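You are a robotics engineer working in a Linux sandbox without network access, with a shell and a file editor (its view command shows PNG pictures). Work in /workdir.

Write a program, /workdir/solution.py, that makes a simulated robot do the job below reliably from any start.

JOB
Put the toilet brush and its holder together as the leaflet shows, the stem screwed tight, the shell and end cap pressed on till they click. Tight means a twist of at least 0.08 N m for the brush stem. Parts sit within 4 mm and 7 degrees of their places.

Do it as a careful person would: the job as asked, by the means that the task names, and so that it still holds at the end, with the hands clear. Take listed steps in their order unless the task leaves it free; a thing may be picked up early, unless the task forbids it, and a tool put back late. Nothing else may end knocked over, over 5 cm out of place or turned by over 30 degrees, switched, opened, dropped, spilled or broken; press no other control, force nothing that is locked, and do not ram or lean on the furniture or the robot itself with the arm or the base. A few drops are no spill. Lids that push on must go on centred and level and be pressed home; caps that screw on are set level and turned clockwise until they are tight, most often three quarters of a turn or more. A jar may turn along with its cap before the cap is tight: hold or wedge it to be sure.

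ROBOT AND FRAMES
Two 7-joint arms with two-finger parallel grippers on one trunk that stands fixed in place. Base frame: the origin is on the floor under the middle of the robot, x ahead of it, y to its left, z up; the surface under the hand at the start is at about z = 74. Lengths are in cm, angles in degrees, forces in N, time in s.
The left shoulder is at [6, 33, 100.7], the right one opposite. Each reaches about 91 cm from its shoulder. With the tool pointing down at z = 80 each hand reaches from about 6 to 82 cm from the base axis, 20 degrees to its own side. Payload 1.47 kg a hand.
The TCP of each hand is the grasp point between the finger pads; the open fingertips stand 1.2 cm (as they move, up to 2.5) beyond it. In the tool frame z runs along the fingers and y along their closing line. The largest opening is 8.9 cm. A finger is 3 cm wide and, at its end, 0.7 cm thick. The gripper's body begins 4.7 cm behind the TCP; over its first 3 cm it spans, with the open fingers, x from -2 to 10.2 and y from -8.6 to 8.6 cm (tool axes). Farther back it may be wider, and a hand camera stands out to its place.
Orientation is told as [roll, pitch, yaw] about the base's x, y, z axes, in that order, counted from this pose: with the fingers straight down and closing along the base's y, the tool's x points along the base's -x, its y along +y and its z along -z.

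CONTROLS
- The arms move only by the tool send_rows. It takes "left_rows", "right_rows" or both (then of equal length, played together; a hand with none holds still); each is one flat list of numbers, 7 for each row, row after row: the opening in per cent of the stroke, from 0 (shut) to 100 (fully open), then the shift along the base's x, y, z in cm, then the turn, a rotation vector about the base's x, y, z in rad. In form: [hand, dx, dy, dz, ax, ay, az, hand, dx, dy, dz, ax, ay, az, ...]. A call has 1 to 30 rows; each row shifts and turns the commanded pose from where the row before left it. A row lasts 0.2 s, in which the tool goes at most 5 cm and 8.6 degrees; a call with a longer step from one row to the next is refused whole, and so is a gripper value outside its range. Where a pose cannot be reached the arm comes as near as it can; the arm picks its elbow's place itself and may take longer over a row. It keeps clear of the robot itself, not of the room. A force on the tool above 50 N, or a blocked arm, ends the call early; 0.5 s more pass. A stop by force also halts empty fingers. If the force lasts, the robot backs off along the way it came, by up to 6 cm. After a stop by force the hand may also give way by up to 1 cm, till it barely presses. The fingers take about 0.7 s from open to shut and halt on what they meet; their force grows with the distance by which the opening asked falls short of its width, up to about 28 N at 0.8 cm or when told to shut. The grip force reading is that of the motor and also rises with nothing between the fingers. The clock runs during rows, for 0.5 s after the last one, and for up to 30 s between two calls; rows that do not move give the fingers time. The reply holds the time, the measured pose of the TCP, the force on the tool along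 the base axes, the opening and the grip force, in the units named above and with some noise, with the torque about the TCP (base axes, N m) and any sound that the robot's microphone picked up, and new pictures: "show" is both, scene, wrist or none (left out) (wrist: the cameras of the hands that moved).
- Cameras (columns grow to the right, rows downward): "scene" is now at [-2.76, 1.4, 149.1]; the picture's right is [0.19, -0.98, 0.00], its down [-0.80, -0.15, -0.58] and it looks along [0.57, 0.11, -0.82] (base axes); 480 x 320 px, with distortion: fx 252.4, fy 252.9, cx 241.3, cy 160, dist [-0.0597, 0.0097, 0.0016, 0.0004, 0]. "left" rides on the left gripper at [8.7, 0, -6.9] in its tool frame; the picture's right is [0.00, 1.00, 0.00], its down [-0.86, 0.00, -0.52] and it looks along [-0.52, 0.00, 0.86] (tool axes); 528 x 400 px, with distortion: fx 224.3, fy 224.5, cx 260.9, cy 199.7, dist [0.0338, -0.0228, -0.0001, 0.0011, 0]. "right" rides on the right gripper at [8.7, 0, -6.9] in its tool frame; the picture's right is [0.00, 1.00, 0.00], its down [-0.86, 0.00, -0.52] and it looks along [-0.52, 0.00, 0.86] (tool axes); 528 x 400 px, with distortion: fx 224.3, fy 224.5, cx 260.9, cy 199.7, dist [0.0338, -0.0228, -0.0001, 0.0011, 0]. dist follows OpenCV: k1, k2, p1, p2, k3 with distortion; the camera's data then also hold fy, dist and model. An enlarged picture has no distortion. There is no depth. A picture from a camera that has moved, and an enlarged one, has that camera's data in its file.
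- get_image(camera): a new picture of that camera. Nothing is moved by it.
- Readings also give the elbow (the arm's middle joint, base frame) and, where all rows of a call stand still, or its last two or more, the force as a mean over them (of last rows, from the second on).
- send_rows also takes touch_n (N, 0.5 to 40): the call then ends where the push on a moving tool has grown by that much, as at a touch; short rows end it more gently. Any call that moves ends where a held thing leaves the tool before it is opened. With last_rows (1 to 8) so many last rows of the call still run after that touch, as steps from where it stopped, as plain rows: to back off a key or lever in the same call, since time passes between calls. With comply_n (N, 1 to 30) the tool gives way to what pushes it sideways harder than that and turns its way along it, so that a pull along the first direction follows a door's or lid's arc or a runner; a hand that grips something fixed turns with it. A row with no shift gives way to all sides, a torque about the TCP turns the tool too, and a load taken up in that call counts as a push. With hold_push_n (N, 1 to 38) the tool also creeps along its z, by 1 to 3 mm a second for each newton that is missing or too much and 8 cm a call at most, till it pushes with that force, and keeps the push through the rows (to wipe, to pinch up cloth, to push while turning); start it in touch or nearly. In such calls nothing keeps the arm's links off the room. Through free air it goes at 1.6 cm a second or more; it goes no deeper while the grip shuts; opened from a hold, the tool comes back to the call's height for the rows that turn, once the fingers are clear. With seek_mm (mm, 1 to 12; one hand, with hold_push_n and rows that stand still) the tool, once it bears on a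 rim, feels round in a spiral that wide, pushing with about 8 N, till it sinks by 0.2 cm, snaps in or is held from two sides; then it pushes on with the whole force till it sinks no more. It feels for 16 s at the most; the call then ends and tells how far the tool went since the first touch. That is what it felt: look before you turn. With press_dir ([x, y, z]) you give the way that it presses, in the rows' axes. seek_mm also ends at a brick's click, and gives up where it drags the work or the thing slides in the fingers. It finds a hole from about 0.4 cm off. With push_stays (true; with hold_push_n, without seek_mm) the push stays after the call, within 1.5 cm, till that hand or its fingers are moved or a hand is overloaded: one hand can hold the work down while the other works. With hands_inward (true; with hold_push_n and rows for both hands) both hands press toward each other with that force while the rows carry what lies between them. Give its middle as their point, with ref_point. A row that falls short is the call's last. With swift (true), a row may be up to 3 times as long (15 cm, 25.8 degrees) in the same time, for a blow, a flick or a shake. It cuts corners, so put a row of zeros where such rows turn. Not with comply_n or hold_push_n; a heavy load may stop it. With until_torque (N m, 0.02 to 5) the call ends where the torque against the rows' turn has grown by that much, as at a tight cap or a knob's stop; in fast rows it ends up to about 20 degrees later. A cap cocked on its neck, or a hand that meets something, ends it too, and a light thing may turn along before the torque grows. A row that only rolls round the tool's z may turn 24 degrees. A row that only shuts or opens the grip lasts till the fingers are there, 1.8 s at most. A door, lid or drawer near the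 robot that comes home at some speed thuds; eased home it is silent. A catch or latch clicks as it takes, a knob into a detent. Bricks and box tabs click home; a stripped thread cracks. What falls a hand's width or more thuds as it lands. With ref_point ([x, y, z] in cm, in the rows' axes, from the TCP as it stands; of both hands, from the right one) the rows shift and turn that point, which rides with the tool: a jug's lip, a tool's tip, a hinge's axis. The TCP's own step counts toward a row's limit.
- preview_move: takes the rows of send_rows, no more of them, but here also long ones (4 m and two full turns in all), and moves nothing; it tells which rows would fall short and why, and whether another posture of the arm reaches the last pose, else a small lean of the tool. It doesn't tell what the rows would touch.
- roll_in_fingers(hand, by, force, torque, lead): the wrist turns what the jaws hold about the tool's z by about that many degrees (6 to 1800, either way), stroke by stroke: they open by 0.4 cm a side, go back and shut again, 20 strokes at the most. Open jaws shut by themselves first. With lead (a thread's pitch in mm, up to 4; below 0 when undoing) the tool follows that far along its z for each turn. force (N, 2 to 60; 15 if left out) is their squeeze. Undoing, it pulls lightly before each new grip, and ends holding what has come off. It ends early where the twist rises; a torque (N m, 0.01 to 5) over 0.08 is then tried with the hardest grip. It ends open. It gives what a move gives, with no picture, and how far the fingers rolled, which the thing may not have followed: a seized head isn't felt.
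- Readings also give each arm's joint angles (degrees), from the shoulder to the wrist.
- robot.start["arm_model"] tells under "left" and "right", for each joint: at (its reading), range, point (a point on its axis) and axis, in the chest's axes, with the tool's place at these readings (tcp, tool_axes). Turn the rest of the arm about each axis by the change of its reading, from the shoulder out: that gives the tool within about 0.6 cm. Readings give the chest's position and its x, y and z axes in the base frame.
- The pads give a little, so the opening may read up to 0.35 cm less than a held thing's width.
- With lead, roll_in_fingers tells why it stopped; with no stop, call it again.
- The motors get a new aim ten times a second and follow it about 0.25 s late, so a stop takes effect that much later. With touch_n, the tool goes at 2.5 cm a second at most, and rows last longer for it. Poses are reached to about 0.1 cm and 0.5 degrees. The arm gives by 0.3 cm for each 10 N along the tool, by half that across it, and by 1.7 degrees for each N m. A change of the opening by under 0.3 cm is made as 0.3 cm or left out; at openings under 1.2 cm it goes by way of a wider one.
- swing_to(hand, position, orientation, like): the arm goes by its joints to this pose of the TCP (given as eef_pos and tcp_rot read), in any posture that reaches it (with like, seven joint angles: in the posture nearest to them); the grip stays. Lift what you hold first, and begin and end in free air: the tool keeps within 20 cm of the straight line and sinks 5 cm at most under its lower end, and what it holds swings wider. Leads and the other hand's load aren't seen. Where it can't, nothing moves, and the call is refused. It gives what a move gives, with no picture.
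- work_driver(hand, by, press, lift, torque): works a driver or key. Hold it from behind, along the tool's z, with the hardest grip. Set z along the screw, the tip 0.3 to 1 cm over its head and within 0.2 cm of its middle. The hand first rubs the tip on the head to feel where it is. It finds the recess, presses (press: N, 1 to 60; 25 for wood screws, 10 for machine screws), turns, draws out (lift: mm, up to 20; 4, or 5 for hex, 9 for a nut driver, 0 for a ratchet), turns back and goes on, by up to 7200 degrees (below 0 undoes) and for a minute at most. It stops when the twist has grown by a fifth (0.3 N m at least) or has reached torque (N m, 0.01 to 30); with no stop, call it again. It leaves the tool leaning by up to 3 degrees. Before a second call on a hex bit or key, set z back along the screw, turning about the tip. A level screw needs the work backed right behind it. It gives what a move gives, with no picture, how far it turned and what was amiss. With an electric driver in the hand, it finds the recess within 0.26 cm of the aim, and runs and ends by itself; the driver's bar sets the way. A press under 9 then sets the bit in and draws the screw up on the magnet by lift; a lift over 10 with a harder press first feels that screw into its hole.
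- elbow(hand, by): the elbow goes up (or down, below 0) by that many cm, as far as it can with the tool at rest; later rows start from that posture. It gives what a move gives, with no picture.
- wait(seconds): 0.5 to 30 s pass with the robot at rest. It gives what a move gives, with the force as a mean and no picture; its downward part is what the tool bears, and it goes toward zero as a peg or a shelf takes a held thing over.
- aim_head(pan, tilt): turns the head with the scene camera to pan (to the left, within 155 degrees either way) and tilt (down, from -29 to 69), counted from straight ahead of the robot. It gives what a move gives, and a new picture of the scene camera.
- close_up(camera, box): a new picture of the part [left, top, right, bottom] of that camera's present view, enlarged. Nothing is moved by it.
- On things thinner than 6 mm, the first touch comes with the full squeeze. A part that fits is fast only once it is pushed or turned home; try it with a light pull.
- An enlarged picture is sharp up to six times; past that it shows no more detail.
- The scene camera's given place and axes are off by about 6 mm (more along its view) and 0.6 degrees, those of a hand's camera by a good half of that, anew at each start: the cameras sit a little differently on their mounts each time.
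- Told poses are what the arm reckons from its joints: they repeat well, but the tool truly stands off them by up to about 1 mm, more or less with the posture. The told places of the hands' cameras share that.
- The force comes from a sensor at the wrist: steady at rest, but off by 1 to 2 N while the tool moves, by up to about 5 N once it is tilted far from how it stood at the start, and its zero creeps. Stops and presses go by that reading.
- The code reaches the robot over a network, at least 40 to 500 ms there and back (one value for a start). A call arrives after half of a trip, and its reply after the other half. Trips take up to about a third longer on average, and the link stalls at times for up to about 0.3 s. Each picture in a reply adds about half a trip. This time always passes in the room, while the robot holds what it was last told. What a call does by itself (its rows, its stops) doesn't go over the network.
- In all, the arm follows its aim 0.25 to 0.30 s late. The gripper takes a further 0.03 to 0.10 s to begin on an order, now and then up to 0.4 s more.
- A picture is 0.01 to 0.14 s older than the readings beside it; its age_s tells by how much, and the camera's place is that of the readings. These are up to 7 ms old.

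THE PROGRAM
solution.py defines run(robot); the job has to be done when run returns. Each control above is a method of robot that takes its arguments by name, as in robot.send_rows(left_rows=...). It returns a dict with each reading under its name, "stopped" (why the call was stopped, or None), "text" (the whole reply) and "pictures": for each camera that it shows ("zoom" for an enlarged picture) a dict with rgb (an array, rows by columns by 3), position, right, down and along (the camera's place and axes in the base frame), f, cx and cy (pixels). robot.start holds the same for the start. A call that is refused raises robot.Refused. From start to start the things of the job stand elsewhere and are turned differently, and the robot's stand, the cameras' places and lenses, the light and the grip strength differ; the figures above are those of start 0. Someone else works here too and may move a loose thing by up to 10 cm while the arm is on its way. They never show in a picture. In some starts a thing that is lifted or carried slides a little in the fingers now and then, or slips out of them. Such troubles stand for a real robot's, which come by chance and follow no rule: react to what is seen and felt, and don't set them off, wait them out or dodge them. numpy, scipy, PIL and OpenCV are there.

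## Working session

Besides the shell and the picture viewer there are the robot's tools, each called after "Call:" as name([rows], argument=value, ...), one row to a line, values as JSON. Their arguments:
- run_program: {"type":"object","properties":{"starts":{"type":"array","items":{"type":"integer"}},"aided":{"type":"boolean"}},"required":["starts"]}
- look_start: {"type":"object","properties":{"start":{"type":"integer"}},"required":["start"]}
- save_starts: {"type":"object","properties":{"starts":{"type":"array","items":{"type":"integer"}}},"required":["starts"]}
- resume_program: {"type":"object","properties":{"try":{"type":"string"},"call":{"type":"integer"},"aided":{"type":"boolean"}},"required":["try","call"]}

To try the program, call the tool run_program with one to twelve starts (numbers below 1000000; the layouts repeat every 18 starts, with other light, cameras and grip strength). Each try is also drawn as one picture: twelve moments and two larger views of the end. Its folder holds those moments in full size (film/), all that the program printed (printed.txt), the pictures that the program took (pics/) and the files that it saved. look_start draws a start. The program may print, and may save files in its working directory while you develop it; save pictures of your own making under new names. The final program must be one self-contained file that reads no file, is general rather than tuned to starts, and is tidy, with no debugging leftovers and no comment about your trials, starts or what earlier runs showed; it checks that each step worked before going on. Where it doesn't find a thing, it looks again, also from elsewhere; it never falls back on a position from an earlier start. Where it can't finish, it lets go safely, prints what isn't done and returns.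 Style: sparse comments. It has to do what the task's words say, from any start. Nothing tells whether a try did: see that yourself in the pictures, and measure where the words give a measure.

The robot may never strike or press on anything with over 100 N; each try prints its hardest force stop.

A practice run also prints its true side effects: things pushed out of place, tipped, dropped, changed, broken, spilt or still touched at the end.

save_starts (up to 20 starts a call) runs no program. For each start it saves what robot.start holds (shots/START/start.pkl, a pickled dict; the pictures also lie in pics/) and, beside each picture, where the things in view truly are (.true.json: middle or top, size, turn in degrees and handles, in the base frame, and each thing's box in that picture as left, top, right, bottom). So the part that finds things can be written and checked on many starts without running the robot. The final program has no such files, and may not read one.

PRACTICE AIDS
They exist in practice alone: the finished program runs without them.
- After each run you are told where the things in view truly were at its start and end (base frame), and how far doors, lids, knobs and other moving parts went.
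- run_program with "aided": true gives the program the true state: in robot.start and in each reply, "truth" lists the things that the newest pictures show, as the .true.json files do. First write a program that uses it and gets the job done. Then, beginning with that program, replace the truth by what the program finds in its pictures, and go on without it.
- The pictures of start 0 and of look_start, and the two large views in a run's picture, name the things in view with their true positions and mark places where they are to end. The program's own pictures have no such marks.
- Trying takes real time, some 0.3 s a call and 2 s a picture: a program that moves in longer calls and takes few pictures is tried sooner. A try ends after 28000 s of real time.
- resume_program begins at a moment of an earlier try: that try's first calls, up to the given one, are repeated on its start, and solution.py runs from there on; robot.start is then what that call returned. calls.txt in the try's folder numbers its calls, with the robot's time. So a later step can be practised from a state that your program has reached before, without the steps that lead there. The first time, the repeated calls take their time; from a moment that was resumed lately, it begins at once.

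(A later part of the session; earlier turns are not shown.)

Call:
run_program(starts=[1086,1087,1088,1089,1090,1091,1092,1093], aided=false)

```text
start 1086: the program ran to its end; ended at 703 s after 476 calls; force stops 0; side effects: none; picture: runs/058_start1086/film.png
truly, at the start (base frame, cm): holder foot middle [59.7, 25.2, 74.9], turned -95.0 degrees; drip cup middle [50.3, 52.6, 79.6], turned -95.0 degrees; brush head middle [42.7, 21.3, 80.9], turned 37.0 degrees; splash guard middle [39.2, 33.4, 75.2], turned 115.0 degrees; handle grip middle [59.1, -5.0, 79.0], turned 33.0 degrees; holder shell middle [54.0, 40.6, 77.5], turned 171.0 degrees; brush stem middle [61.6, -15.2, 83.0], turned -91.0 degrees; end cap middle [49.7, 4.4, 75.0], turned -34.0 degrees; brush parts board middle [51.7, -9.5, 75.6], turned -91.0 degrees; cistern block box middle [66.0, -28.5, 78.1], turned -86.0 degrees; cistern block box middle [75.0, -28.0, 78.1], turned -96.0 degrees; holder parts board middle [50.3, 52.6, 74.5], turned -95.0 degrees
truly, at the end (base frame, cm): holder foot middle [59.6, 25.1, 74.9], turned -94.0 degrees; drip cup middle [59.6, 25.0, 81.7], turned 84.0 degrees; brush head middle [59.6, 25.1, 84.2], turned 84.0 degrees; splash guard middle [59.6, 25.1, 87.0], turned 84.0 degrees; handle grip middle [59.6, 25.1, 101.3], turned 9.0 degrees; holder shell middle [59.6, 25.1, 80.1], turned 86.0 degrees; brush stem middle [59.6, 25.1, 98.3], turned -129.0 degrees; end cap middle [59.6, 25.1, 106.6], turned 151.0 degrees; holder parts board middle [50.3, 52.6, 74.5], turned -95.0 degrees; cistern block box middle [66.0, -28.5, 78.1], turned -86.0 degrees; yellow display tray left front ear middle [61.1, -43.9, 74.1], turned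 to 0.0 degrees (shut 90.0, open 0.0)
truly, parts that move: yellow display tray left front ear turns from 90 (shut) to 0 (open) degrees: 0 at the start, 0 to 0 on the way, 0 at the end; yellow display tray left inner wall turns from 90 (shut) to 0 (open) degrees: 0 at the start, 0 to 0 on the way, 0 at the end; yellow display tray left wall top turns from 90 (shut) to 0 (open) degrees: 0 at the start, 0 to 0 on the way, 0 at the end; yellow display tray front wall turns from 90 (shut) to 0 (open) degrees: 0 at the start, 0 to 0 on the way, 0 at the end; yellow display tray left outer wall turns from 90 (shut) to 0 (open) degrees: 0 at the start, 0 to 0 on the way, 0 at the end; yellow display tray left back ear turns from 90 (shut) to 0 (open) degrees: 0 at the start, 0 to 0 on the way, 0 at the end
The brush and its holder are put together.

start 1087: the program ran to its end; ended at 716 s after 497 calls; force stops 0; side effects: none; picture: runs/058_start1087/film.png
truly, at the start (base frame, cm): holder foot middle [51.0, 17.6, 74.9], turned -15.0 degrees; drip cup middle [48.8, 47.6, 79.6], turned -43.0 degrees; brush head middle [40.3, -20.2, 81.7], turned -22.0 degrees; splash guard middle [35.8, 42.1, 75.7], turned -62.0 degrees; handle grip middle [40.0, 17.2, 78.2], turned 123.0 degrees; holder shell middle [59.1, 34.8, 77.3], turned -33.0 degrees; brush stem middle [61.6, -17.6, 83.0], turned -88.0 degrees; end cap middle [61.3, 9.0, 75.0], turned 167.0 degrees; brush parts board middle [51.4, -12.4, 75.6], turned -88.0 degrees; cistern block box middle [66.0, -28.5, 78.1], turned -86.0 degrees; cistern block box middle [75.0, -28.0, 78.1], turned -96.0 degrees; yellow display tray left front ear middle [61.1, -43.9, 74.1], turned to 0.0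 degrees (shut 90.0, open 0.0)
truly, at the end (base frame, cm): holder foot middle [51.3, 17.7, 74.9], turned -12.0 degrees; drip cup middle [51.4, 17.7, 81.7], turned -12.0 degrees; brush head middle [51.3, 17.7, 84.2], turned -13.0 degrees; splash guard middle [51.3, 17.7, 87.0], turned -12.0 degrees; handle grip middle [51.3, 17.7, 101.3], turned -120.0 degrees; holder shell middle [51.3, 17.7, 80.1], turned -13.0 degrees; brush stem middle [51.3, 17.7, 98.3], turned 48.0 degrees; end cap middle [51.3, 17.7, 106.6], turned 143.0 degrees; holder parts board middle [52.1, 49.1, 74.5], turned -91.0 degrees; cistern block box middle [66.0, -28.5, 78.1], turned -86.0 degrees; yellow display tray left front ear middle [61.1, -43.9, 74.1], turned to 0.0 degrees (shut 90.0, open 0.0)
truly, parts that move: yellow display tray left front ear turns from 90 (shut) to 0 (open) degrees: 0 at the start, 0 to 0 on the way, 0 at the end; yellow display tray left inner wall turns from 90 (shut) to 0 (open) degrees: 0 at the start, 0 to 0 on the way, 0 at the end; yellow display tray left wall top turns from 90 (shut) to 0 (open) degrees: 0 at the start, 0 to 0 on the way, 0 at the end; yellow display tray left outer wall turns from 90 (shut) to 0 (open) degrees: 0 at the start, 0 to 0 on the way, 0 at the end; yellow display tray front wall turns from 90 (shut) to 0 (open) degrees: 0 at the start, 0 to 0 on the way, 0 at the end; yellow display tray left back ear turns from 90 (shut) to 0 (open) degrees: 0 at the start, 0 to 0 on the way, 0 at the end
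The brush and its holder are put together.

start 1088: the program ran to its end; ended at 754 s after 459 calls; force stops 0; side effects: none; picture: runs/058_start1088/film.png
truly, at the start (base frame, cm): holder foot middle [48.1, 22.9, 74.9], turned -126.0 degrees; drip cup middle [38.7, 54.3, 79.6], turned 91.0 degrees; brush head middle [36.1, -6.7, 81.7], turned -120.0 degrees; splash guard middle [45.4, 39.2, 75.7], turned 126.0 degrees; handle grip middle [26.9, 0.6, 79.0], turned -29.0 degrees; holder shell middle [66.8, 56.6, 76.9], turned 127.0 degrees; brush stem middle [49.4, -6.0, 83.0], turned -99.0 degrees; end cap middle [62.5, -1.0, 75.0], turned -47.0 degrees; brush parts board middle [40.4, 1.0, 75.6], turned -99.0 degrees; cistern block box middle [56.0, -23.5, 78.1], turned -86.0 degrees; brush leaflet middle [68.6, 25.8, 87.3], turned -90.0 degrees; cistern block box middle [65.0, -23.0, 78.1], turned -96.0 degrees; holder parts board middle [41.5, 51.6, 74.5], turned -87.0 degrees; yellow display tray left inner wall middle [60.5, -33.1, 74.1], turned to 0.0 degrees (shut 90.0, open 0.0); yellow display tray left front ear middle [51.1, -38.9, 74.1], turned to 0.0 degrees (shut 90.0, open 0.0); yellow display tray left wall top middle [60.5, -36.0, 74.1], turned to 0.0 degrees (shut 90.0, open 0.0)
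truly, at the end (base frame, cm): holder foot middle [48.1, 22.9, 74.9], turned -126.0 degrees; drip cup middle [48.1, 23.0, 81.7], turned 52.0 degrees; brush head middle [48.1, 22.9, 84.2], turned -127.0 degrees; splash guard middle [48.1, 23.0, 87.0], turned 52.0 degrees; handle grip middle [48.1, 22.9, 101.3], turned 15.0 degrees; holder shell middle [48.1, 22.9, 80.1], turned 54.0 degrees; brush stem middle [48.1, 22.9, 98.3], turned -59.0 degrees; end cap middle [48.1, 23.0, 106.6], turned 44.0 degrees; yellow display tray left front ear middle [51.1, -38.9, 74.1], turned to 0.0 degrees (shut 90.0, open 0.0); cistern block box middle [56.0, -23.5, 78.1], turned -86.0 degrees; holder parts board middle [41.5, 51.6, 74.5], turned -87.0 degrees; yellow display tray front wall middle [51.0, -53.0, 74.1], turned to 0.0 degrees (shut 90.0, open 0.0); yellow display tray left wall top middle [60.5, -36.0, 74.1], turned to 0.0 degrees (shut 90.0, open 0.0); yellow display tray left inner wall middle [60.5, -33.1, 74.1], turned to 0.0 degrees (shut 90.0, open 0.0); yellow display tray left outer wall middle [60.5, -39.0, 74.1], turned to 0.0 degrees (shut 90.0, open 0.0)
truly, parts that move: yellow display tray left inner wall turns from 90 (shut) to 0 (open) degrees: 0 at the start, 0 to 0 on the way, 0 at the end; yellow display tray left front ear turns from 90 (shut) to 0 (open) degrees: 0 at the start, 0 to 0 on the way, 0 at the end; yellow display tray left wall top turns from 90 (shut) to 0 (open) degrees: 0 at the start, 0 to 0 on the way, 0 at the end; yellow display tray left outer wall turns from 90 (shut) to 0 (open) degrees: 0 at the start, 0 to 0 on the way, 0 at the end; yellow display tray left back ear turns from 90 (shut) to 0 (open) degrees: 0 at the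 start, 0 to 0 on the way, 0 at the end; yellow display tray front wall turns from 90 (shut) to 0 (open) degrees: 0 at the start, 0 to 0 on the way, 0 at the end
The brush and its holder are put together.

start 1089: the program ran to its end; ended at 699 s after 483 calls; force stops 0; side effects: none; picture: runs/058_start1089/film.png
truly, at the start (base frame, cm): holder foot middle [41.2, 16.5, 74.9], turned 122.0 degrees; drip cup middle [39.5, 50.9, 79.6], turned 122.0 degrees; brush head middle [29.7, 5.8, 80.9], turned 13.0 degrees; splash guard middle [25.7, 54.4, 75.9], turned 177.0 degrees; handle grip middle [57.3, -20.9, 79.0], turned 74.0 degrees; holder shell middle [58.1, 54.6, 77.5], turned -19.0 degrees; brush stem middle [52.8, -17.1, 83.0], turned -91.0 degrees; end cap middle [32.9, 32.4, 75.0], turned 39.0 degrees; brush parts board middle [42.9, -11.4, 75.6], turned -91.0 degrees; cistern block box middle [56.0, -28.5, 78.1], turned -86.0 degrees; cistern block box middle [65.0, -28.0, 78.1], turned -96.0 degrees; brush leaflet middle [73.3, 23.6, 87.3], turned -95.0 degrees; yellow display tray left inner wall middle [60.5, -38.1, 74.1], turned to 0.0 degrees (shut 90.0, open 0.0); holder parts board middle [42.3, 50.6, 74.5], turned -79.0 degrees; yellow display tray left front ear middle [51.1, -43.9, 74.1], turned to 0.0 degrees (shut 90.0, open 0.0); yellow display tray left wall top middle [60.5, -41.0, 74.1], turned to 0.0 degrees (shut 90.0, open 0.0)
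truly, at the end (base frame, cm): holder foot middle [41.0, 16.8, 74.9], turned 127.0 degrees; drip cup middle [41.0, 16.7, 81.7], turned 126.0 degrees; brush head middle [41.1, 16.7, 84.2], turned 124.0 degrees; splash guard middle [41.0, 16.7, 87.0], turned 126.0 degrees; handle grip middle [41.1, 16.7, 101.3], turned 116.0 degrees; holder shell middle [41.0, 16.8, 80.1], turned -53.0 degrees; brush stem middle [41.1, 16.7, 98.3], turned 53.0 degrees; end cap middle [41.1, 16.7, 106.6], turned 16.0 degrees; cistern block box middle [56.0, -28.5, 78.1], turned -86.0 degrees; yellow display tray left front ear middle [51.1, -43.9, 74.1], turned to 0.0 degrees (shut 90.0, open 0.0); holder parts board middle [42.3, 50.6, 74.5], turned -79.0 degrees; yellow display tray left inner wall middle [60.5, -38.1, 74.1], turned to 0.0 degrees (shut 90.0, open 0.0); cistern block box middle [65.0, -28.0, 78.1], turned -96.0 degrees; yellow display tray left wall top middle [60.5, -41.0, 74.1], turned to 0.0 degrees (shut 90.0, open 0.0); yellow display tray left outer wall middle [60.5, -44.0, 74.1], turned to 0.0 degrees (shut 90.0, open 0.0); brush parts board middle [42.9, -11.4, 75.6], turned -91.0 degrees
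truly, parts that move: yellow display tray left inner wall turns from 90 (shut) to 0 (open) degrees: 0 at the start, 0 to 0 on the way, 0 at the end; yellow display tray left front ear turns from 90 (shut) to 0 (open) degrees: 0 at the start, 0 to 0 on the way, 0 at the end; yellow display tray left wall top turns from 90 (shut) to 0 (open) degrees: 0 at the start, 0 to 0 on the way, 0 at the end; yellow display tray left outer wall turns from 90 (shut) to 0 (open) degrees: 0 at the start, 0 to 0 on the way, 0 at the end; yellow display tray left back ear turns from 90 (shut) to 0 (open) degrees: 0 at the start, 0 to 0 on the way, 0 at the end
stem: it is not tight yet
The brush and its holder are put together.

start 1090: the program ran to its end; ended at 715 s after 439 calls; force stops 0; side effects: none; picture: runs/058_start1090/film.png
truly, at the start (base frame, cm): holder foot middle [52.3, 9.0, 74.9], turned -85.0 degrees; drip cup middle [46.7, 36.5, 79.6], turned 100.0 degrees; brush head middle [38.9, 13.9, 80.9], turned -16.0 degrees; splash guard middle [33.5, 24.2, 75.6], turned -91.0 degrees; handle grip middle [63.7, 4.9, 78.2], turned -174.0 degrees; holder shell middle [55.9, 43.8, 77.7], turned -143.0 degrees; brush stem middle [58.0, -19.1, 83.0], turned -85.0 degrees; end cap middle [63.9, -32.2, 75.0], turned -165.0 degrees; brush parts board middle [47.6, -14.6, 75.6], turned -85.0 degrees; holder parts board middle [45.1, 39.7, 74.5], turned -82.0 degrees; cistern block box middle [61.0, -38.5, 78.1], turned -86.0 degrees; cistern block box middle [70.0, -38.0, 78.1], turned -96.0 degrees; brush leaflet middle [77.8, 7.8, 87.3], turned -89.0 degrees
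truly, at the end (base frame, cm): holder foot middle [52.3, 9.0, 74.9], turned -84.0 degrees; drip cup middle [52.3, 9.0, 81.7], turned 94.0 degrees; brush head middle [52.3, 9.0, 84.2], turned -85.0 degrees; splash guard middle [52.3, 9.0, 87.0], turned -85.0 degrees; handle grip middle [52.3, 9.0, 101.3], turned 118.0 degrees; holder shell middle [52.3, 9.0, 80.1], turned 96.0 degrees; brush stem middle [52.3, 9.0, 98.3], turned 71.0 degrees; end cap middle [52.3, 9.0, 106.6], turned -96.0 degrees; cistern block box middle [61.0, -38.5, 78.1], turned -86.0 degrees; bleach ticket middle [53.6, 72.2, 77.1], turned -90.0 degrees; brush parts board middle [47.6, -14.6, 75.6], turned -85.0 degrees
truly, parts that move: yellow display tray left inner wall turns from 90 (shut) to 0 (open) degrees: 0 at the start, 0 to 0 on the way, 0 at the end; yellow display tray left front ear turns from 90 (shut) to 0 (open) degrees: 0 at the start, 0 to 0 on the way, 0 at the end; yellow display tray left wall top turns from 90 (shut) to 0 (open) degrees: 0 at the start, 0 to 0 on the way, 0 at the end; yellow display tray left outer wall turns from 90 (shut) to 0 (open) degrees: 0 at the start, 0 to 0 on the way, 0 at the end; yellow display tray left back ear turns from 90 (shut) to 0 (open) degrees: 0 at the start, 0 to 0 on the way, 0 at the end
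The brush and its holder are put together.

start 1091: the program ran to its end; ended at 849 s after 535 calls; force stops 0; side effects: none; picture: runs/058_start1091/film.png
truly, at the start (base frame, cm): holder foot middle [49.5, 17.8, 74.9], turned 18.0 degrees; drip cup middle [47.0, 45.9, 79.6], turned -81.0 degrees; brush head middle [41.9, 2.4, 80.9], turned 166.0 degrees; splash guard middle [59.9, 51.7, 76.0], turned 36.0 degrees; handle grip middle [36.6, 15.2, 78.2], turned -89.0 degrees; holder shell middle [55.3, 32.3, 77.2], turned 128.0 degrees; brush stem middle [58.5, -19.5, 83.0], turned -90.0 degrees; end cap middle [50.5, -8.5, 75.8], turned 1.0 degrees; brush parts board middle [48.5, -14.0, 75.6], turned -90.0 degrees; holder parts board middle [47.0, 45.9, 74.5], turned -81.0 degrees; cistern block box middle [61.0, -33.5, 78.1], turned -86.0 degrees; brush leaflet middle [77.0, 11.0, 87.3], turned -93.0 degrees; cistern block box middle [70.0, -33.0, 78.1], turned -96.0 degrees
truly, at the end (base frame, cm): holder foot middle [49.7, 17.7, 74.9], turned 16.0 degrees; drip cup middle [49.8, 17.7, 81.7], turned 14.0 degrees; brush head middle [49.8, 17.7, 84.2], turned -165.0 degrees; splash guard middle [49.8, 17.8, 87.0], turned 14.0 degrees; handle grip middle [49.8, 17.7, 101.3], turned -40.0 degrees; holder shell middle [49.7, 17.7, 80.1], turned -164.0 degrees; brush stem middle [49.8, 17.7, 98.3], turned -43.0 degrees; end cap middle [49.8, 17.7, 106.6], turned 22.0 degrees; cistern block box middle [61.0, -33.5, 78.1], turned -86.0 degrees; holder parts board middle [47.0, 45.9, 74.5], turned -81.0 degrees; yellow display tray left front ear middle [56.1, -48.9, 74.1], turned to 0.0 degrees (shut 90.0, open 0.0); brush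 parts board middle [48.5, -14.0, 75.6], turned -90.0 degrees; bleach ticket middle [53.6, 77.2, 77.1], turned -90.0 degrees
truly, parts that move: yellow display tray left front ear turns from 90 (shut) to 0 (open) degrees: 0 at the start, 0 to 0 on the way, 0 at the end; yellow display tray left inner wall turns from 90 (shut) to 0 (open) degrees: 0 at the start, 0 to 0 on the way, 0 at the end; yellow display tray left wall top turns from 90 (shut) to 0 (open) degrees: 0 at the start, 0 to 0 on the way, 0 at the end; yellow display tray left outer wall turns from 90 (shut) to 0 (open) degrees: 0 at the start, 0 to 0 on the way, 0 at the end; yellow display tray left back ear turns from 90 (shut) to 0 (open) degrees: 0 at the start, 0 to 0 on the way, 0 at the end
cup: the fingers did not get hold of it
The brush and its holder are put together.

start 1092: the program ran to its end; ended at 802 s after 461 calls; force stops 0; side effects: none; picture: runs/058_start1092/film.png
truly, at the start (base frame, cm): holder foot middle [48.5, 15.3, 74.9], turned -134.0 degrees; drip cup middle [45.2, 42.7, 79.6], turned -20.0 degrees; brush head middle [41.4, 1.3, 75.0], turned 17.0 degrees; splash guard middle [51.0, 52.5, 76.0], turned 1.0 degrees; handle grip middle [53.8, -21.6, 79.0], turned -81.0 degrees; holder shell middle [31.6, 28.2, 76.9], turned -160.0 degrees; brush stem middle [49.6, -23.8, 83.0], turned -93.0 degrees; end cap middle [32.3, 17.3, 75.0], turned 84.0 degrees; cistern block box middle [56.0, -33.5, 78.1], turned -86.0 degrees; brush parts board middle [39.9, -17.7, 75.6], turned -93.0 degrees; cistern block box middle [65.0, -33.0, 78.1], turned -96.0 degrees; yellow display tray left inner wall middle [60.5, -43.1, 74.1], turned to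 0.0 degrees (shut 90.0, open 0.0); yellow display tray left wall top middle [60.5, -46.0, 74.1], turned to 0.0 degrees (shut 90.0, open 0.0); yellow display tray left front ear middle [51.1, -48.9, 74.1], turned to 0.0 degrees (shut 90.0, open 0.0); yellow display tray left outer wall middle [60.5, -49.0, 74.1], turned to 0.0 degrees (shut 90.0, open 0.0); yellow display tray left back ear middle [69.9, -48.9, 74.1], turned to 0.0 degrees (shut 90.0, open 0.0)
truly, at the end (base frame, cm): holder foot middle [48.5, 15.2, 74.9], turned -133.0 degrees; drip cup middle [48.5, 15.2, 81.7], turned 45.0 degrees; brush head middle [48.6, 15.2, 84.2], turned -135.0 degrees; splash guard middle [48.5, 15.3, 87.0], turned -135.0 degrees; handle grip middle [48.6, 15.2, 101.3], turned -13.0 degrees; holder shell middle [48.5, 15.2, 80.1], turned 47.0 degrees; brush stem middle [48.6, 15.2, 98.3], turned -65.0 degrees; end cap middle [48.6, 15.2, 106.6], turned 106.0 degrees; cistern block box middle [56.0, -33.5, 78.1], turned -86.0 degrees; brush parts board middle [39.9, -17.7, 75.6], turned -93.0 degrees; yellow display tray left front ear middle [51.1, -48.9, 74.1], turned to 0.0 degrees (shut 90.0, open 0.0); holder parts board middle [41.2, 45.3, 74.5], turned -94.0 degrees; bleach ticket middle [48.6, 77.2, 77.1], turned -90.0 degrees; cistern block box middle [65.0, -33.0, 78.1], turned -96.0 degrees; small toilet cleaner bottle middle [61.6, 70.1, 82.9], turned 78.0 degrees; toilet cleaner ticket middle [53.4, 77.2, 77.1], turned -90.0 degrees
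truly, parts that move: yellow display tray left inner wall turns from 90 (shut) to 0 (open) degrees: 0 at the start, 0 to 0 on the way, 0 at the end; yellow display tray left wall top turns from 90 (shut) to 0 (open) degrees: 0 at the start, 0 to 0 on the way, 0 at the end; yellow display tray left front ear turns from 90 (shut) to 0 (open) degrees: 0 at the start, 0 to 0 on the way, 0 at the end; yellow display tray left outer wall turns from 90 (shut) to 0 (open) degrees: 0 at the start, 0 to 0 on the way, 0 at the end; yellow display tray left back ear turns from 90 (shut) to 0 (open) degrees: 0 at the start, 0 to 0 on the way, 0 at the end
The brush and its holder are put together.

start 1093: the program ran to its end; ended at 701 s after 474 calls; force stops 0; side effects: none; picture: runs/058_start1093/film.png
truly, at the start (base frame, cm): holder foot middle [49.5, 22.5, 74.9], turned 1.0 degrees; drip cup middle [38.8, 52.1, 79.6], turned -92.0 degrees; brush head middle [39.5, 7.9, 80.9], turned 49.0 degrees; splash guard middle [32.9, 34.4, 75.2], turned 33.0 degrees; handle grip middle [49.7, 6.9, 78.2], turned -68.0 degrees; holder shell middle [54.8, 50.5, 77.6], turned 74.0 degrees; brush stem middle [55.6, -18.6, 83.0], turned -89.0 degrees; end cap middle [59.5, 2.1, 75.0], turned -98.0 degrees; brush parts board middle [45.5, -13.3, 75.6], turned -89.0 degrees; cistern block box middle [56.0, -28.5, 78.1], turned -86.0 degrees; cistern block box middle [65.0, -28.0, 78.1], turned -96.0 degrees; brush leaflet middle [74.5, 21.1, 87.3], turned -85.0 degrees; holder parts board middle [38.8, 52.1, 74.5], turned -92.0 degrees; yellow display tray left inner wall middle [60.5, -38.1, 74.1], turned to 0.0 degrees (shut 90.0, open 0.0)
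truly, at the end (base frame, cm): holder foot middle [49.5, 22.5, 74.9], turned 1.0 degrees; drip cup middle [49.4, 22.5, 81.7], turned 179.0 degrees; brush head middle [49.5, 22.6, 84.2], turned 0.0 degrees; splash guard middle [49.5, 22.5, 87.0], turned -1.0 degrees; handle grip middle [49.5, 22.6, 101.3], turned -19.0 degrees; holder shell middle [49.5, 22.5, 80.1], turned -179.0 degrees; brush stem middle [49.5, 22.6, 98.3], turned 22.0 degrees; end cap middle [49.5, 22.6, 106.6], turned -78.0 degrees; cistern block box middle [56.0, -28.5, 78.1], turned -86.0 degrees; holder parts board middle [38.8, 52.1, 74.5], turned -92.0 degrees; yellow display tray left front ear middle [51.1, -43.9, 74.1], turned to 0.0 degrees (shut 90.0, open 0.0); yellow display tray left inner wall middle [60.5, -38.1, 74.1], turned to 0.0 degrees (shut 90.0, open 0.0); cistern block box middle [65.0, -28.0, 78.1], turned -96.0 degrees; brush parts board middle [45.5, -13.3, 75.6], turned -89.0 degrees; yellow display tray left wall top middle [60.5, -41.0, 74.1], turned to 0.0 degrees (shut 90.0, open 0.0); yellow display tray left outer wall middle [60.5, -44.0, 74.1], turned to 0.0 degrees (shut 90.0, open 0.0)
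truly, parts that move: yellow display tray left inner wall turns from 90 (shut) to 0 (open) degrees: 0 at the start, 0 to 0 on the way, 0 at the end; yellow display tray left front ear turns from 90 (shut) to 0 (open) degrees: 0 at the start, 0 to 0 on the way, 0 at the end; yellow display tray left wall top turns from 90 (shut) to 0 (open) degrees: 0 at the start, 0 to 0 on the way, 0 at the end; yellow display tray left outer wall turns from 90 (shut) to 0 (open) degrees: 0 at the start, 0 to 0 on the way, 0 at the end; yellow display tray front wall turns from 90 (shut) to 0 (open) degrees: 0 at the start, 0 to 0 on the way, 0 at the end; yellow display tray left back ear turns from 90 (shut) to 0 (open) degrees: 0 at the start, 0 to 0 on the way, 0 at the end
The brush and its holder are put together.
```

```bash
cd /workdir && cmp solution.py dev/final_057.py && echo same && python3 -m py_compile solution.py && wc -l solution.py && grep -n "open(\|pickle\|np.load\|imwrite\|truth" solution.py | head; grep -c "#" solution.py; ls
```

```text
same
1925 solution.py
309:                self.open(self.opening + 1.2)
361:    def open(self, width=STROKE):
368:        self.open(0)
370:            self.open(grasp.opening)
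1594:            arm.open()
1653:        arm.open(grasp.opening)
1672:        arm.open(width)
1696:        arm.open(arm.grasp.width + 2)
1785:        arm.open()
1789:        arm.open(choice.grasp.width)
15
__pycache__
am.py
dev
ed.py
last.sh
lay.py
lg.sh
mk.sh
mk2.sh
mont.py
pics
runs
seg.sh
shots
sm.sh
solution.py
src
src_024
src_027
src_038
src_043
src_047
src_049
src_051
src_054
src_057
start0
tr.py
wy.sh
```

```bash
cd /workdir && grep -n "#" solution.py; grep -n "not tight yet" solution.py; ls runs | tail -25
```

```text
21:TRUNK, SHOULDER = 16.0, 19.5  # how far an arm keeps from the robot's middle and from the other shoulder
37:# ---------------------------------------------------------------- geometry
115:# ---------------------------------------------------------------- the robot
384:# ---------------------------------------------------------------- grasps
437:# ---------------------------------------------------------------- models of the things
517:# Mean and spread of log brightness, green over red and blue over green, each against the table's.
525:# How far a fit may shift a thing along x, y and z, and turn it about them.
593:    rests, period = (turn(Z, -135),), 90  # it faces the reader
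651:    presses = [Grasp(shift(5.8 * Z) @ DOWN, STROKE, 0, False)]  # with the palm: its rim is too thin for the fingertips
733:# ---------------------------------------------------------------- vision
1015:# ---------------------------------------------------------------- the scene
1258:# ---------------------------------------------------------------- planning
1563:# ---------------------------------------------------------------- the job
1569:    # Where a hand's camera stands, the way that it faces and how far it looks down.
1804:            if isinstance(part, Shell):  # it only clicks the right way up
1834:            raise Setback('it is not tight yet')
054_start1071
054_start1072
054_start1073
054_start1074
054_start1075
055_start1066
056_start1074
057_start1076
057_start1077
057_start1078
057_start1079
057_start1080
057_start1081
057_start1082
057_start1083
057_start1084
057_start1085
058_start1086
058_start1087
058_start1088
058_start1089
058_start1090
058_start1091
058_start1092
058_start1093
```

```bash
cd /workdir && grep -n -i "start\b\|trial\|earlier\|debug" solution.py | head -20; n=$(grep -n "not tight yet" solution.py | head -1 | cut -d: -f1); sed -n "$((n-45)),$((n+25))p" solution.py
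```

```text
122:    def __init__(self, start, side):
123:        model = start['arm_model'][side]
124:        chest = frame(*start['chest axes'], start['chest position'])
264:        self.robot, self.readings, self.sounds = robot, dict(robot.start), ''
1159:        for thing, earlier in zip(things, before):
1161:                thing.pose = earlier
1389:Nudge = collections.namedtuple('Nudge', 'arm width start way posture')
1671:        arm, width, start, way, posture = Plan(self.scene, part).nudging()
1673:        self.travel(arm, shift(Plan.STANDOFF * Z) @ start, posture)
1675:        if arm.feel(start) < 0.5:
1676:            arm.feel(shift(way) @ start)
1677:            part.pose = arm.tool @ inv(start) @ part.pose
        arm.open(choice.grasp.width)
        arm.slide(above)
        if arm.feel(shift(-(Plan.STANDOFF + 0.5) * Z) @ above) < 1.2:
            self.bear_down(arm, part, forces)
        arm.open(min(choice.grasp.width + 2, STROKE))
        arm.slide(above)

    def has_clicked(self, part):
        return part.clicks and 'snap' in self.link.sounds

    def click(self, part):
        for _ in range(2):
            if not self.has_clicked(part):
                self.press(part, (15, 25, 32, 38, 38))
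        if not self.has_clicked(part):
            if isinstance(part, Shell):  # it only clicks the right way up
                part.pose, part.certainty = part.reversed, 1
            raise Setback('it did not click')
        part.pose = self.scene.seat(part)

    def take_by_top(self, arm, stem):
        """Gives an arm that holds the standing stem along its tool's z."""
        if arm and abs(apply(inv(arm.tool), stem.top)[0]) < 0.35 and lean(arm.tool @ DOWN) < 2:
            return arm
        if arm:
            self.let_go(arm)
        choice = Plan(self.scene, stem).pick()
        if not (choice and choice.grasp.seats):
            raise Setback('no hand can turn it')
        return self.take(stem, choice)

    def screw(self, arm, stem):
        """Screws the stem tight, with an eye on the guard: a jolt can throw that out of its seat."""
        scene, guard = self.scene, self.scene.things['guard']
        arm.load = None
        for _ in range(6):
            tight = 'torque asked' in arm.act('roll_in_fingers', hand=arm.side, by=480, lead=1, torque=self.TWIST)
            if tight or not scene.still_sits(guard):
                break
        self.let_go(arm)
        self.locate_holder()
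        stem.pose = scene.seat(stem)
        if not scene.still_sits(guard):
            self.mount(guard)
        if not tight:
            raise Setback('it is not tight yet')

    def straighten(self, part):
        """Turns a part that lies askew on its seat till it goes in."""
        scene = self.scene
        arm = self.take(part, Plan(scene, part).turning())
        scene.measure([part, *scene.mounted], scene.look(part.skin[:200]), arm)
        arm.update_hold()
        seat = scene.seat(part)
        arm.follow(between(part.pose, shift((scene.rise(part) + 0.15) * Z) @ seat) @ inv(arm.hold))
        arm.feel(seat @ inv(arm.hold), 3)
        self.let_go(arm)

    def settle(self, part):
        """Makes sure that the part sits in its place, and presses on it where it stands proud."""
        scene = self.scene
        for force in (part.push + 8, 36, None):
            self.park()
            if not scene.search_holder(part):
                raise Setback('it does not show in the holder')
            if scene.is_in_place(part, 0.22):
                part.pose = scene.seat(part) if part.concealed else part.pose
                return
            if not (force and scene.is_in_place(part, max(part.catch, 1))):
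                raise Setback('it does not sit in its place')
            self.press(part, (force, force))
```

```bash
cd /workdir && cmp solution.py dev/final_057.py && echo same; for d in runs/057_* runs/058_*; do echo "== $d  rolls: $(grep -c roll_in_fingers $d/calls.txt)"; cat $d/printed.txt | cut -c1-160; done
```

```text
same
== runs/057_start1076  rolls: 3
The brush and its holder are put together.
== runs/057_start1077  rolls: 3
The brush and its holder are put together.
== runs/057_start1078  rolls: 3
shell: it is not where it was seen
guard: it slipped out of the fingers
stem: it is not tight yet
The brush and its holder are put together.
== runs/057_start1079  rolls: 3
The brush and its holder are put together.
== runs/057_start1080  rolls: 3
The brush and its holder are put together.
== runs/057_start1081  rolls: 3
stem: it is not tight yet
The brush and its holder are put together.
== runs/057_start1082  rolls: 3
stem: it is not tight yet
cap: the fingers did not get hold of it
The brush and its holder are put together.
== runs/057_start1083  rolls: 3
shell: it slipped out of the fingers
head: it is not where it was seen
head: it had to be pushed to a freer spot
head: it had to be pushed to a freer spot
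head: it had to be pushed to a freer spot
head: it had to be pushed to a freer spot
head: it did not go in
The brush and its holder are put together.
== runs/057_start1084  rolls: 3
shell: it slipped out of the fingers
The brush and its holder are put together.
== runs/057_start1085  rolls: 3
stem: it is not as it was
stem: it is not tight yet
The brush and its holder are put together.
== runs/058_start1086  rolls: 3
The brush and its holder are put together.
== runs/058_start1087  rolls: 3
The brush and its holder are put together.
== runs/058_start1088  rolls: 3
The brush and its holder are put together.
== runs/058_start1089  rolls: 3
stem: it is not tight yet
The brush and its holder are put together.
== runs/058_start1090  rolls: 3
The brush and its holder are put together.
== runs/058_start1091  rolls: 3
cup: the fingers did not get hold of it
The brush and its holder are put together.
== runs/058_start1092  rolls: 3
The brush and its holder are put together.
== runs/058_start1093  rolls: 3
The brush and its holder are put together.
```

```bash
cd /workdir && ls runs/057_start1076; grep -n -A14 roll_in_fingers runs/057_start1076/calls.txt | cut -c1-200 | tail -50
```

```text
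calls.txt
film
film.png
pics
printed.txt
solution.py
266:266 417.2 s roll_in_fingers
267-267 417.5 s close_up
268-268 418.0 s close_up
269-269 418.4 s close_up
270:270 454.6 s roll_in_fingers
271-271 454.9 s close_up
272-272 455.4 s close_up
273-273 455.9 s close_up
274:274 480.1 s roll_in_fingers
275-275 481.5 s send_rows
276-276 483.7 s send_rows
277-277 486.5 s swing_to
278-278 489.1 s swing_to
279-279 490.9 s swing_to
280-280 492.1 s send_rows
281-281 494.0 s send_rows
282-282 494.3 s close_up
283-283 494.7 s close_up
284-284 495.1 s close_up
285-285 495.8 s close_up
286-286 496.3 s close_up
287-287 496.7 s close_up
288-288 497.4 s close_up
```

```bash
cd /workdir && for d in runs/057_* runs/058_*; do echo "$d rolls at: $(grep roll_in_fingers $d/calls.txt | cut -d' ' -f1 | tr '\n' ' ') total: $(wc -l < $d/calls.txt)"; done; ls runs/057_start1081/pics | head -5; ls runs/057_start1081/pics | wc -l
```

```text
runs/057_start1076 rolls at: 266 270 274  total: 442
runs/057_start1077 rolls at: 292 296 300  total: 429
runs/057_start1078 rolls at: 328 332 410  total: 576
runs/057_start1079 rolls at: 264 268 272  total: 414
runs/057_start1080 rolls at: 296 300 304  total: 473
runs/057_start1081 rolls at: 289 367 371  total: 497
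runs/057_start1082 rolls at: 284 288 364  total: 531
runs/057_start1083 rolls at: 576 580 584  total: 725
runs/057_start1084 rolls at: 300 304 308  total: 474
runs/057_start1085 rolls at: 328 404 408  total: 567
runs/058_start1086 rolls at: 291 295 299  total: 476
runs/058_start1087 rolls at: 285 289 293  total: 497
runs/058_start1088 rolls at: 284 288 292  total: 459
runs/058_start1089 rolls at: 263 340 344  total: 483
runs/058_start1090 rolls at: 280 284 288  total: 439
runs/058_start1091 rolls at: 343 347 351  total: 535
runs/058_start1092 rolls at: 292 296 300  total: 461
runs/058_start1093 rolls at: 306 310 314  total: 474
000_left.json
000_left.png
000_right.json
000_right.png
000_scene.json
480
```

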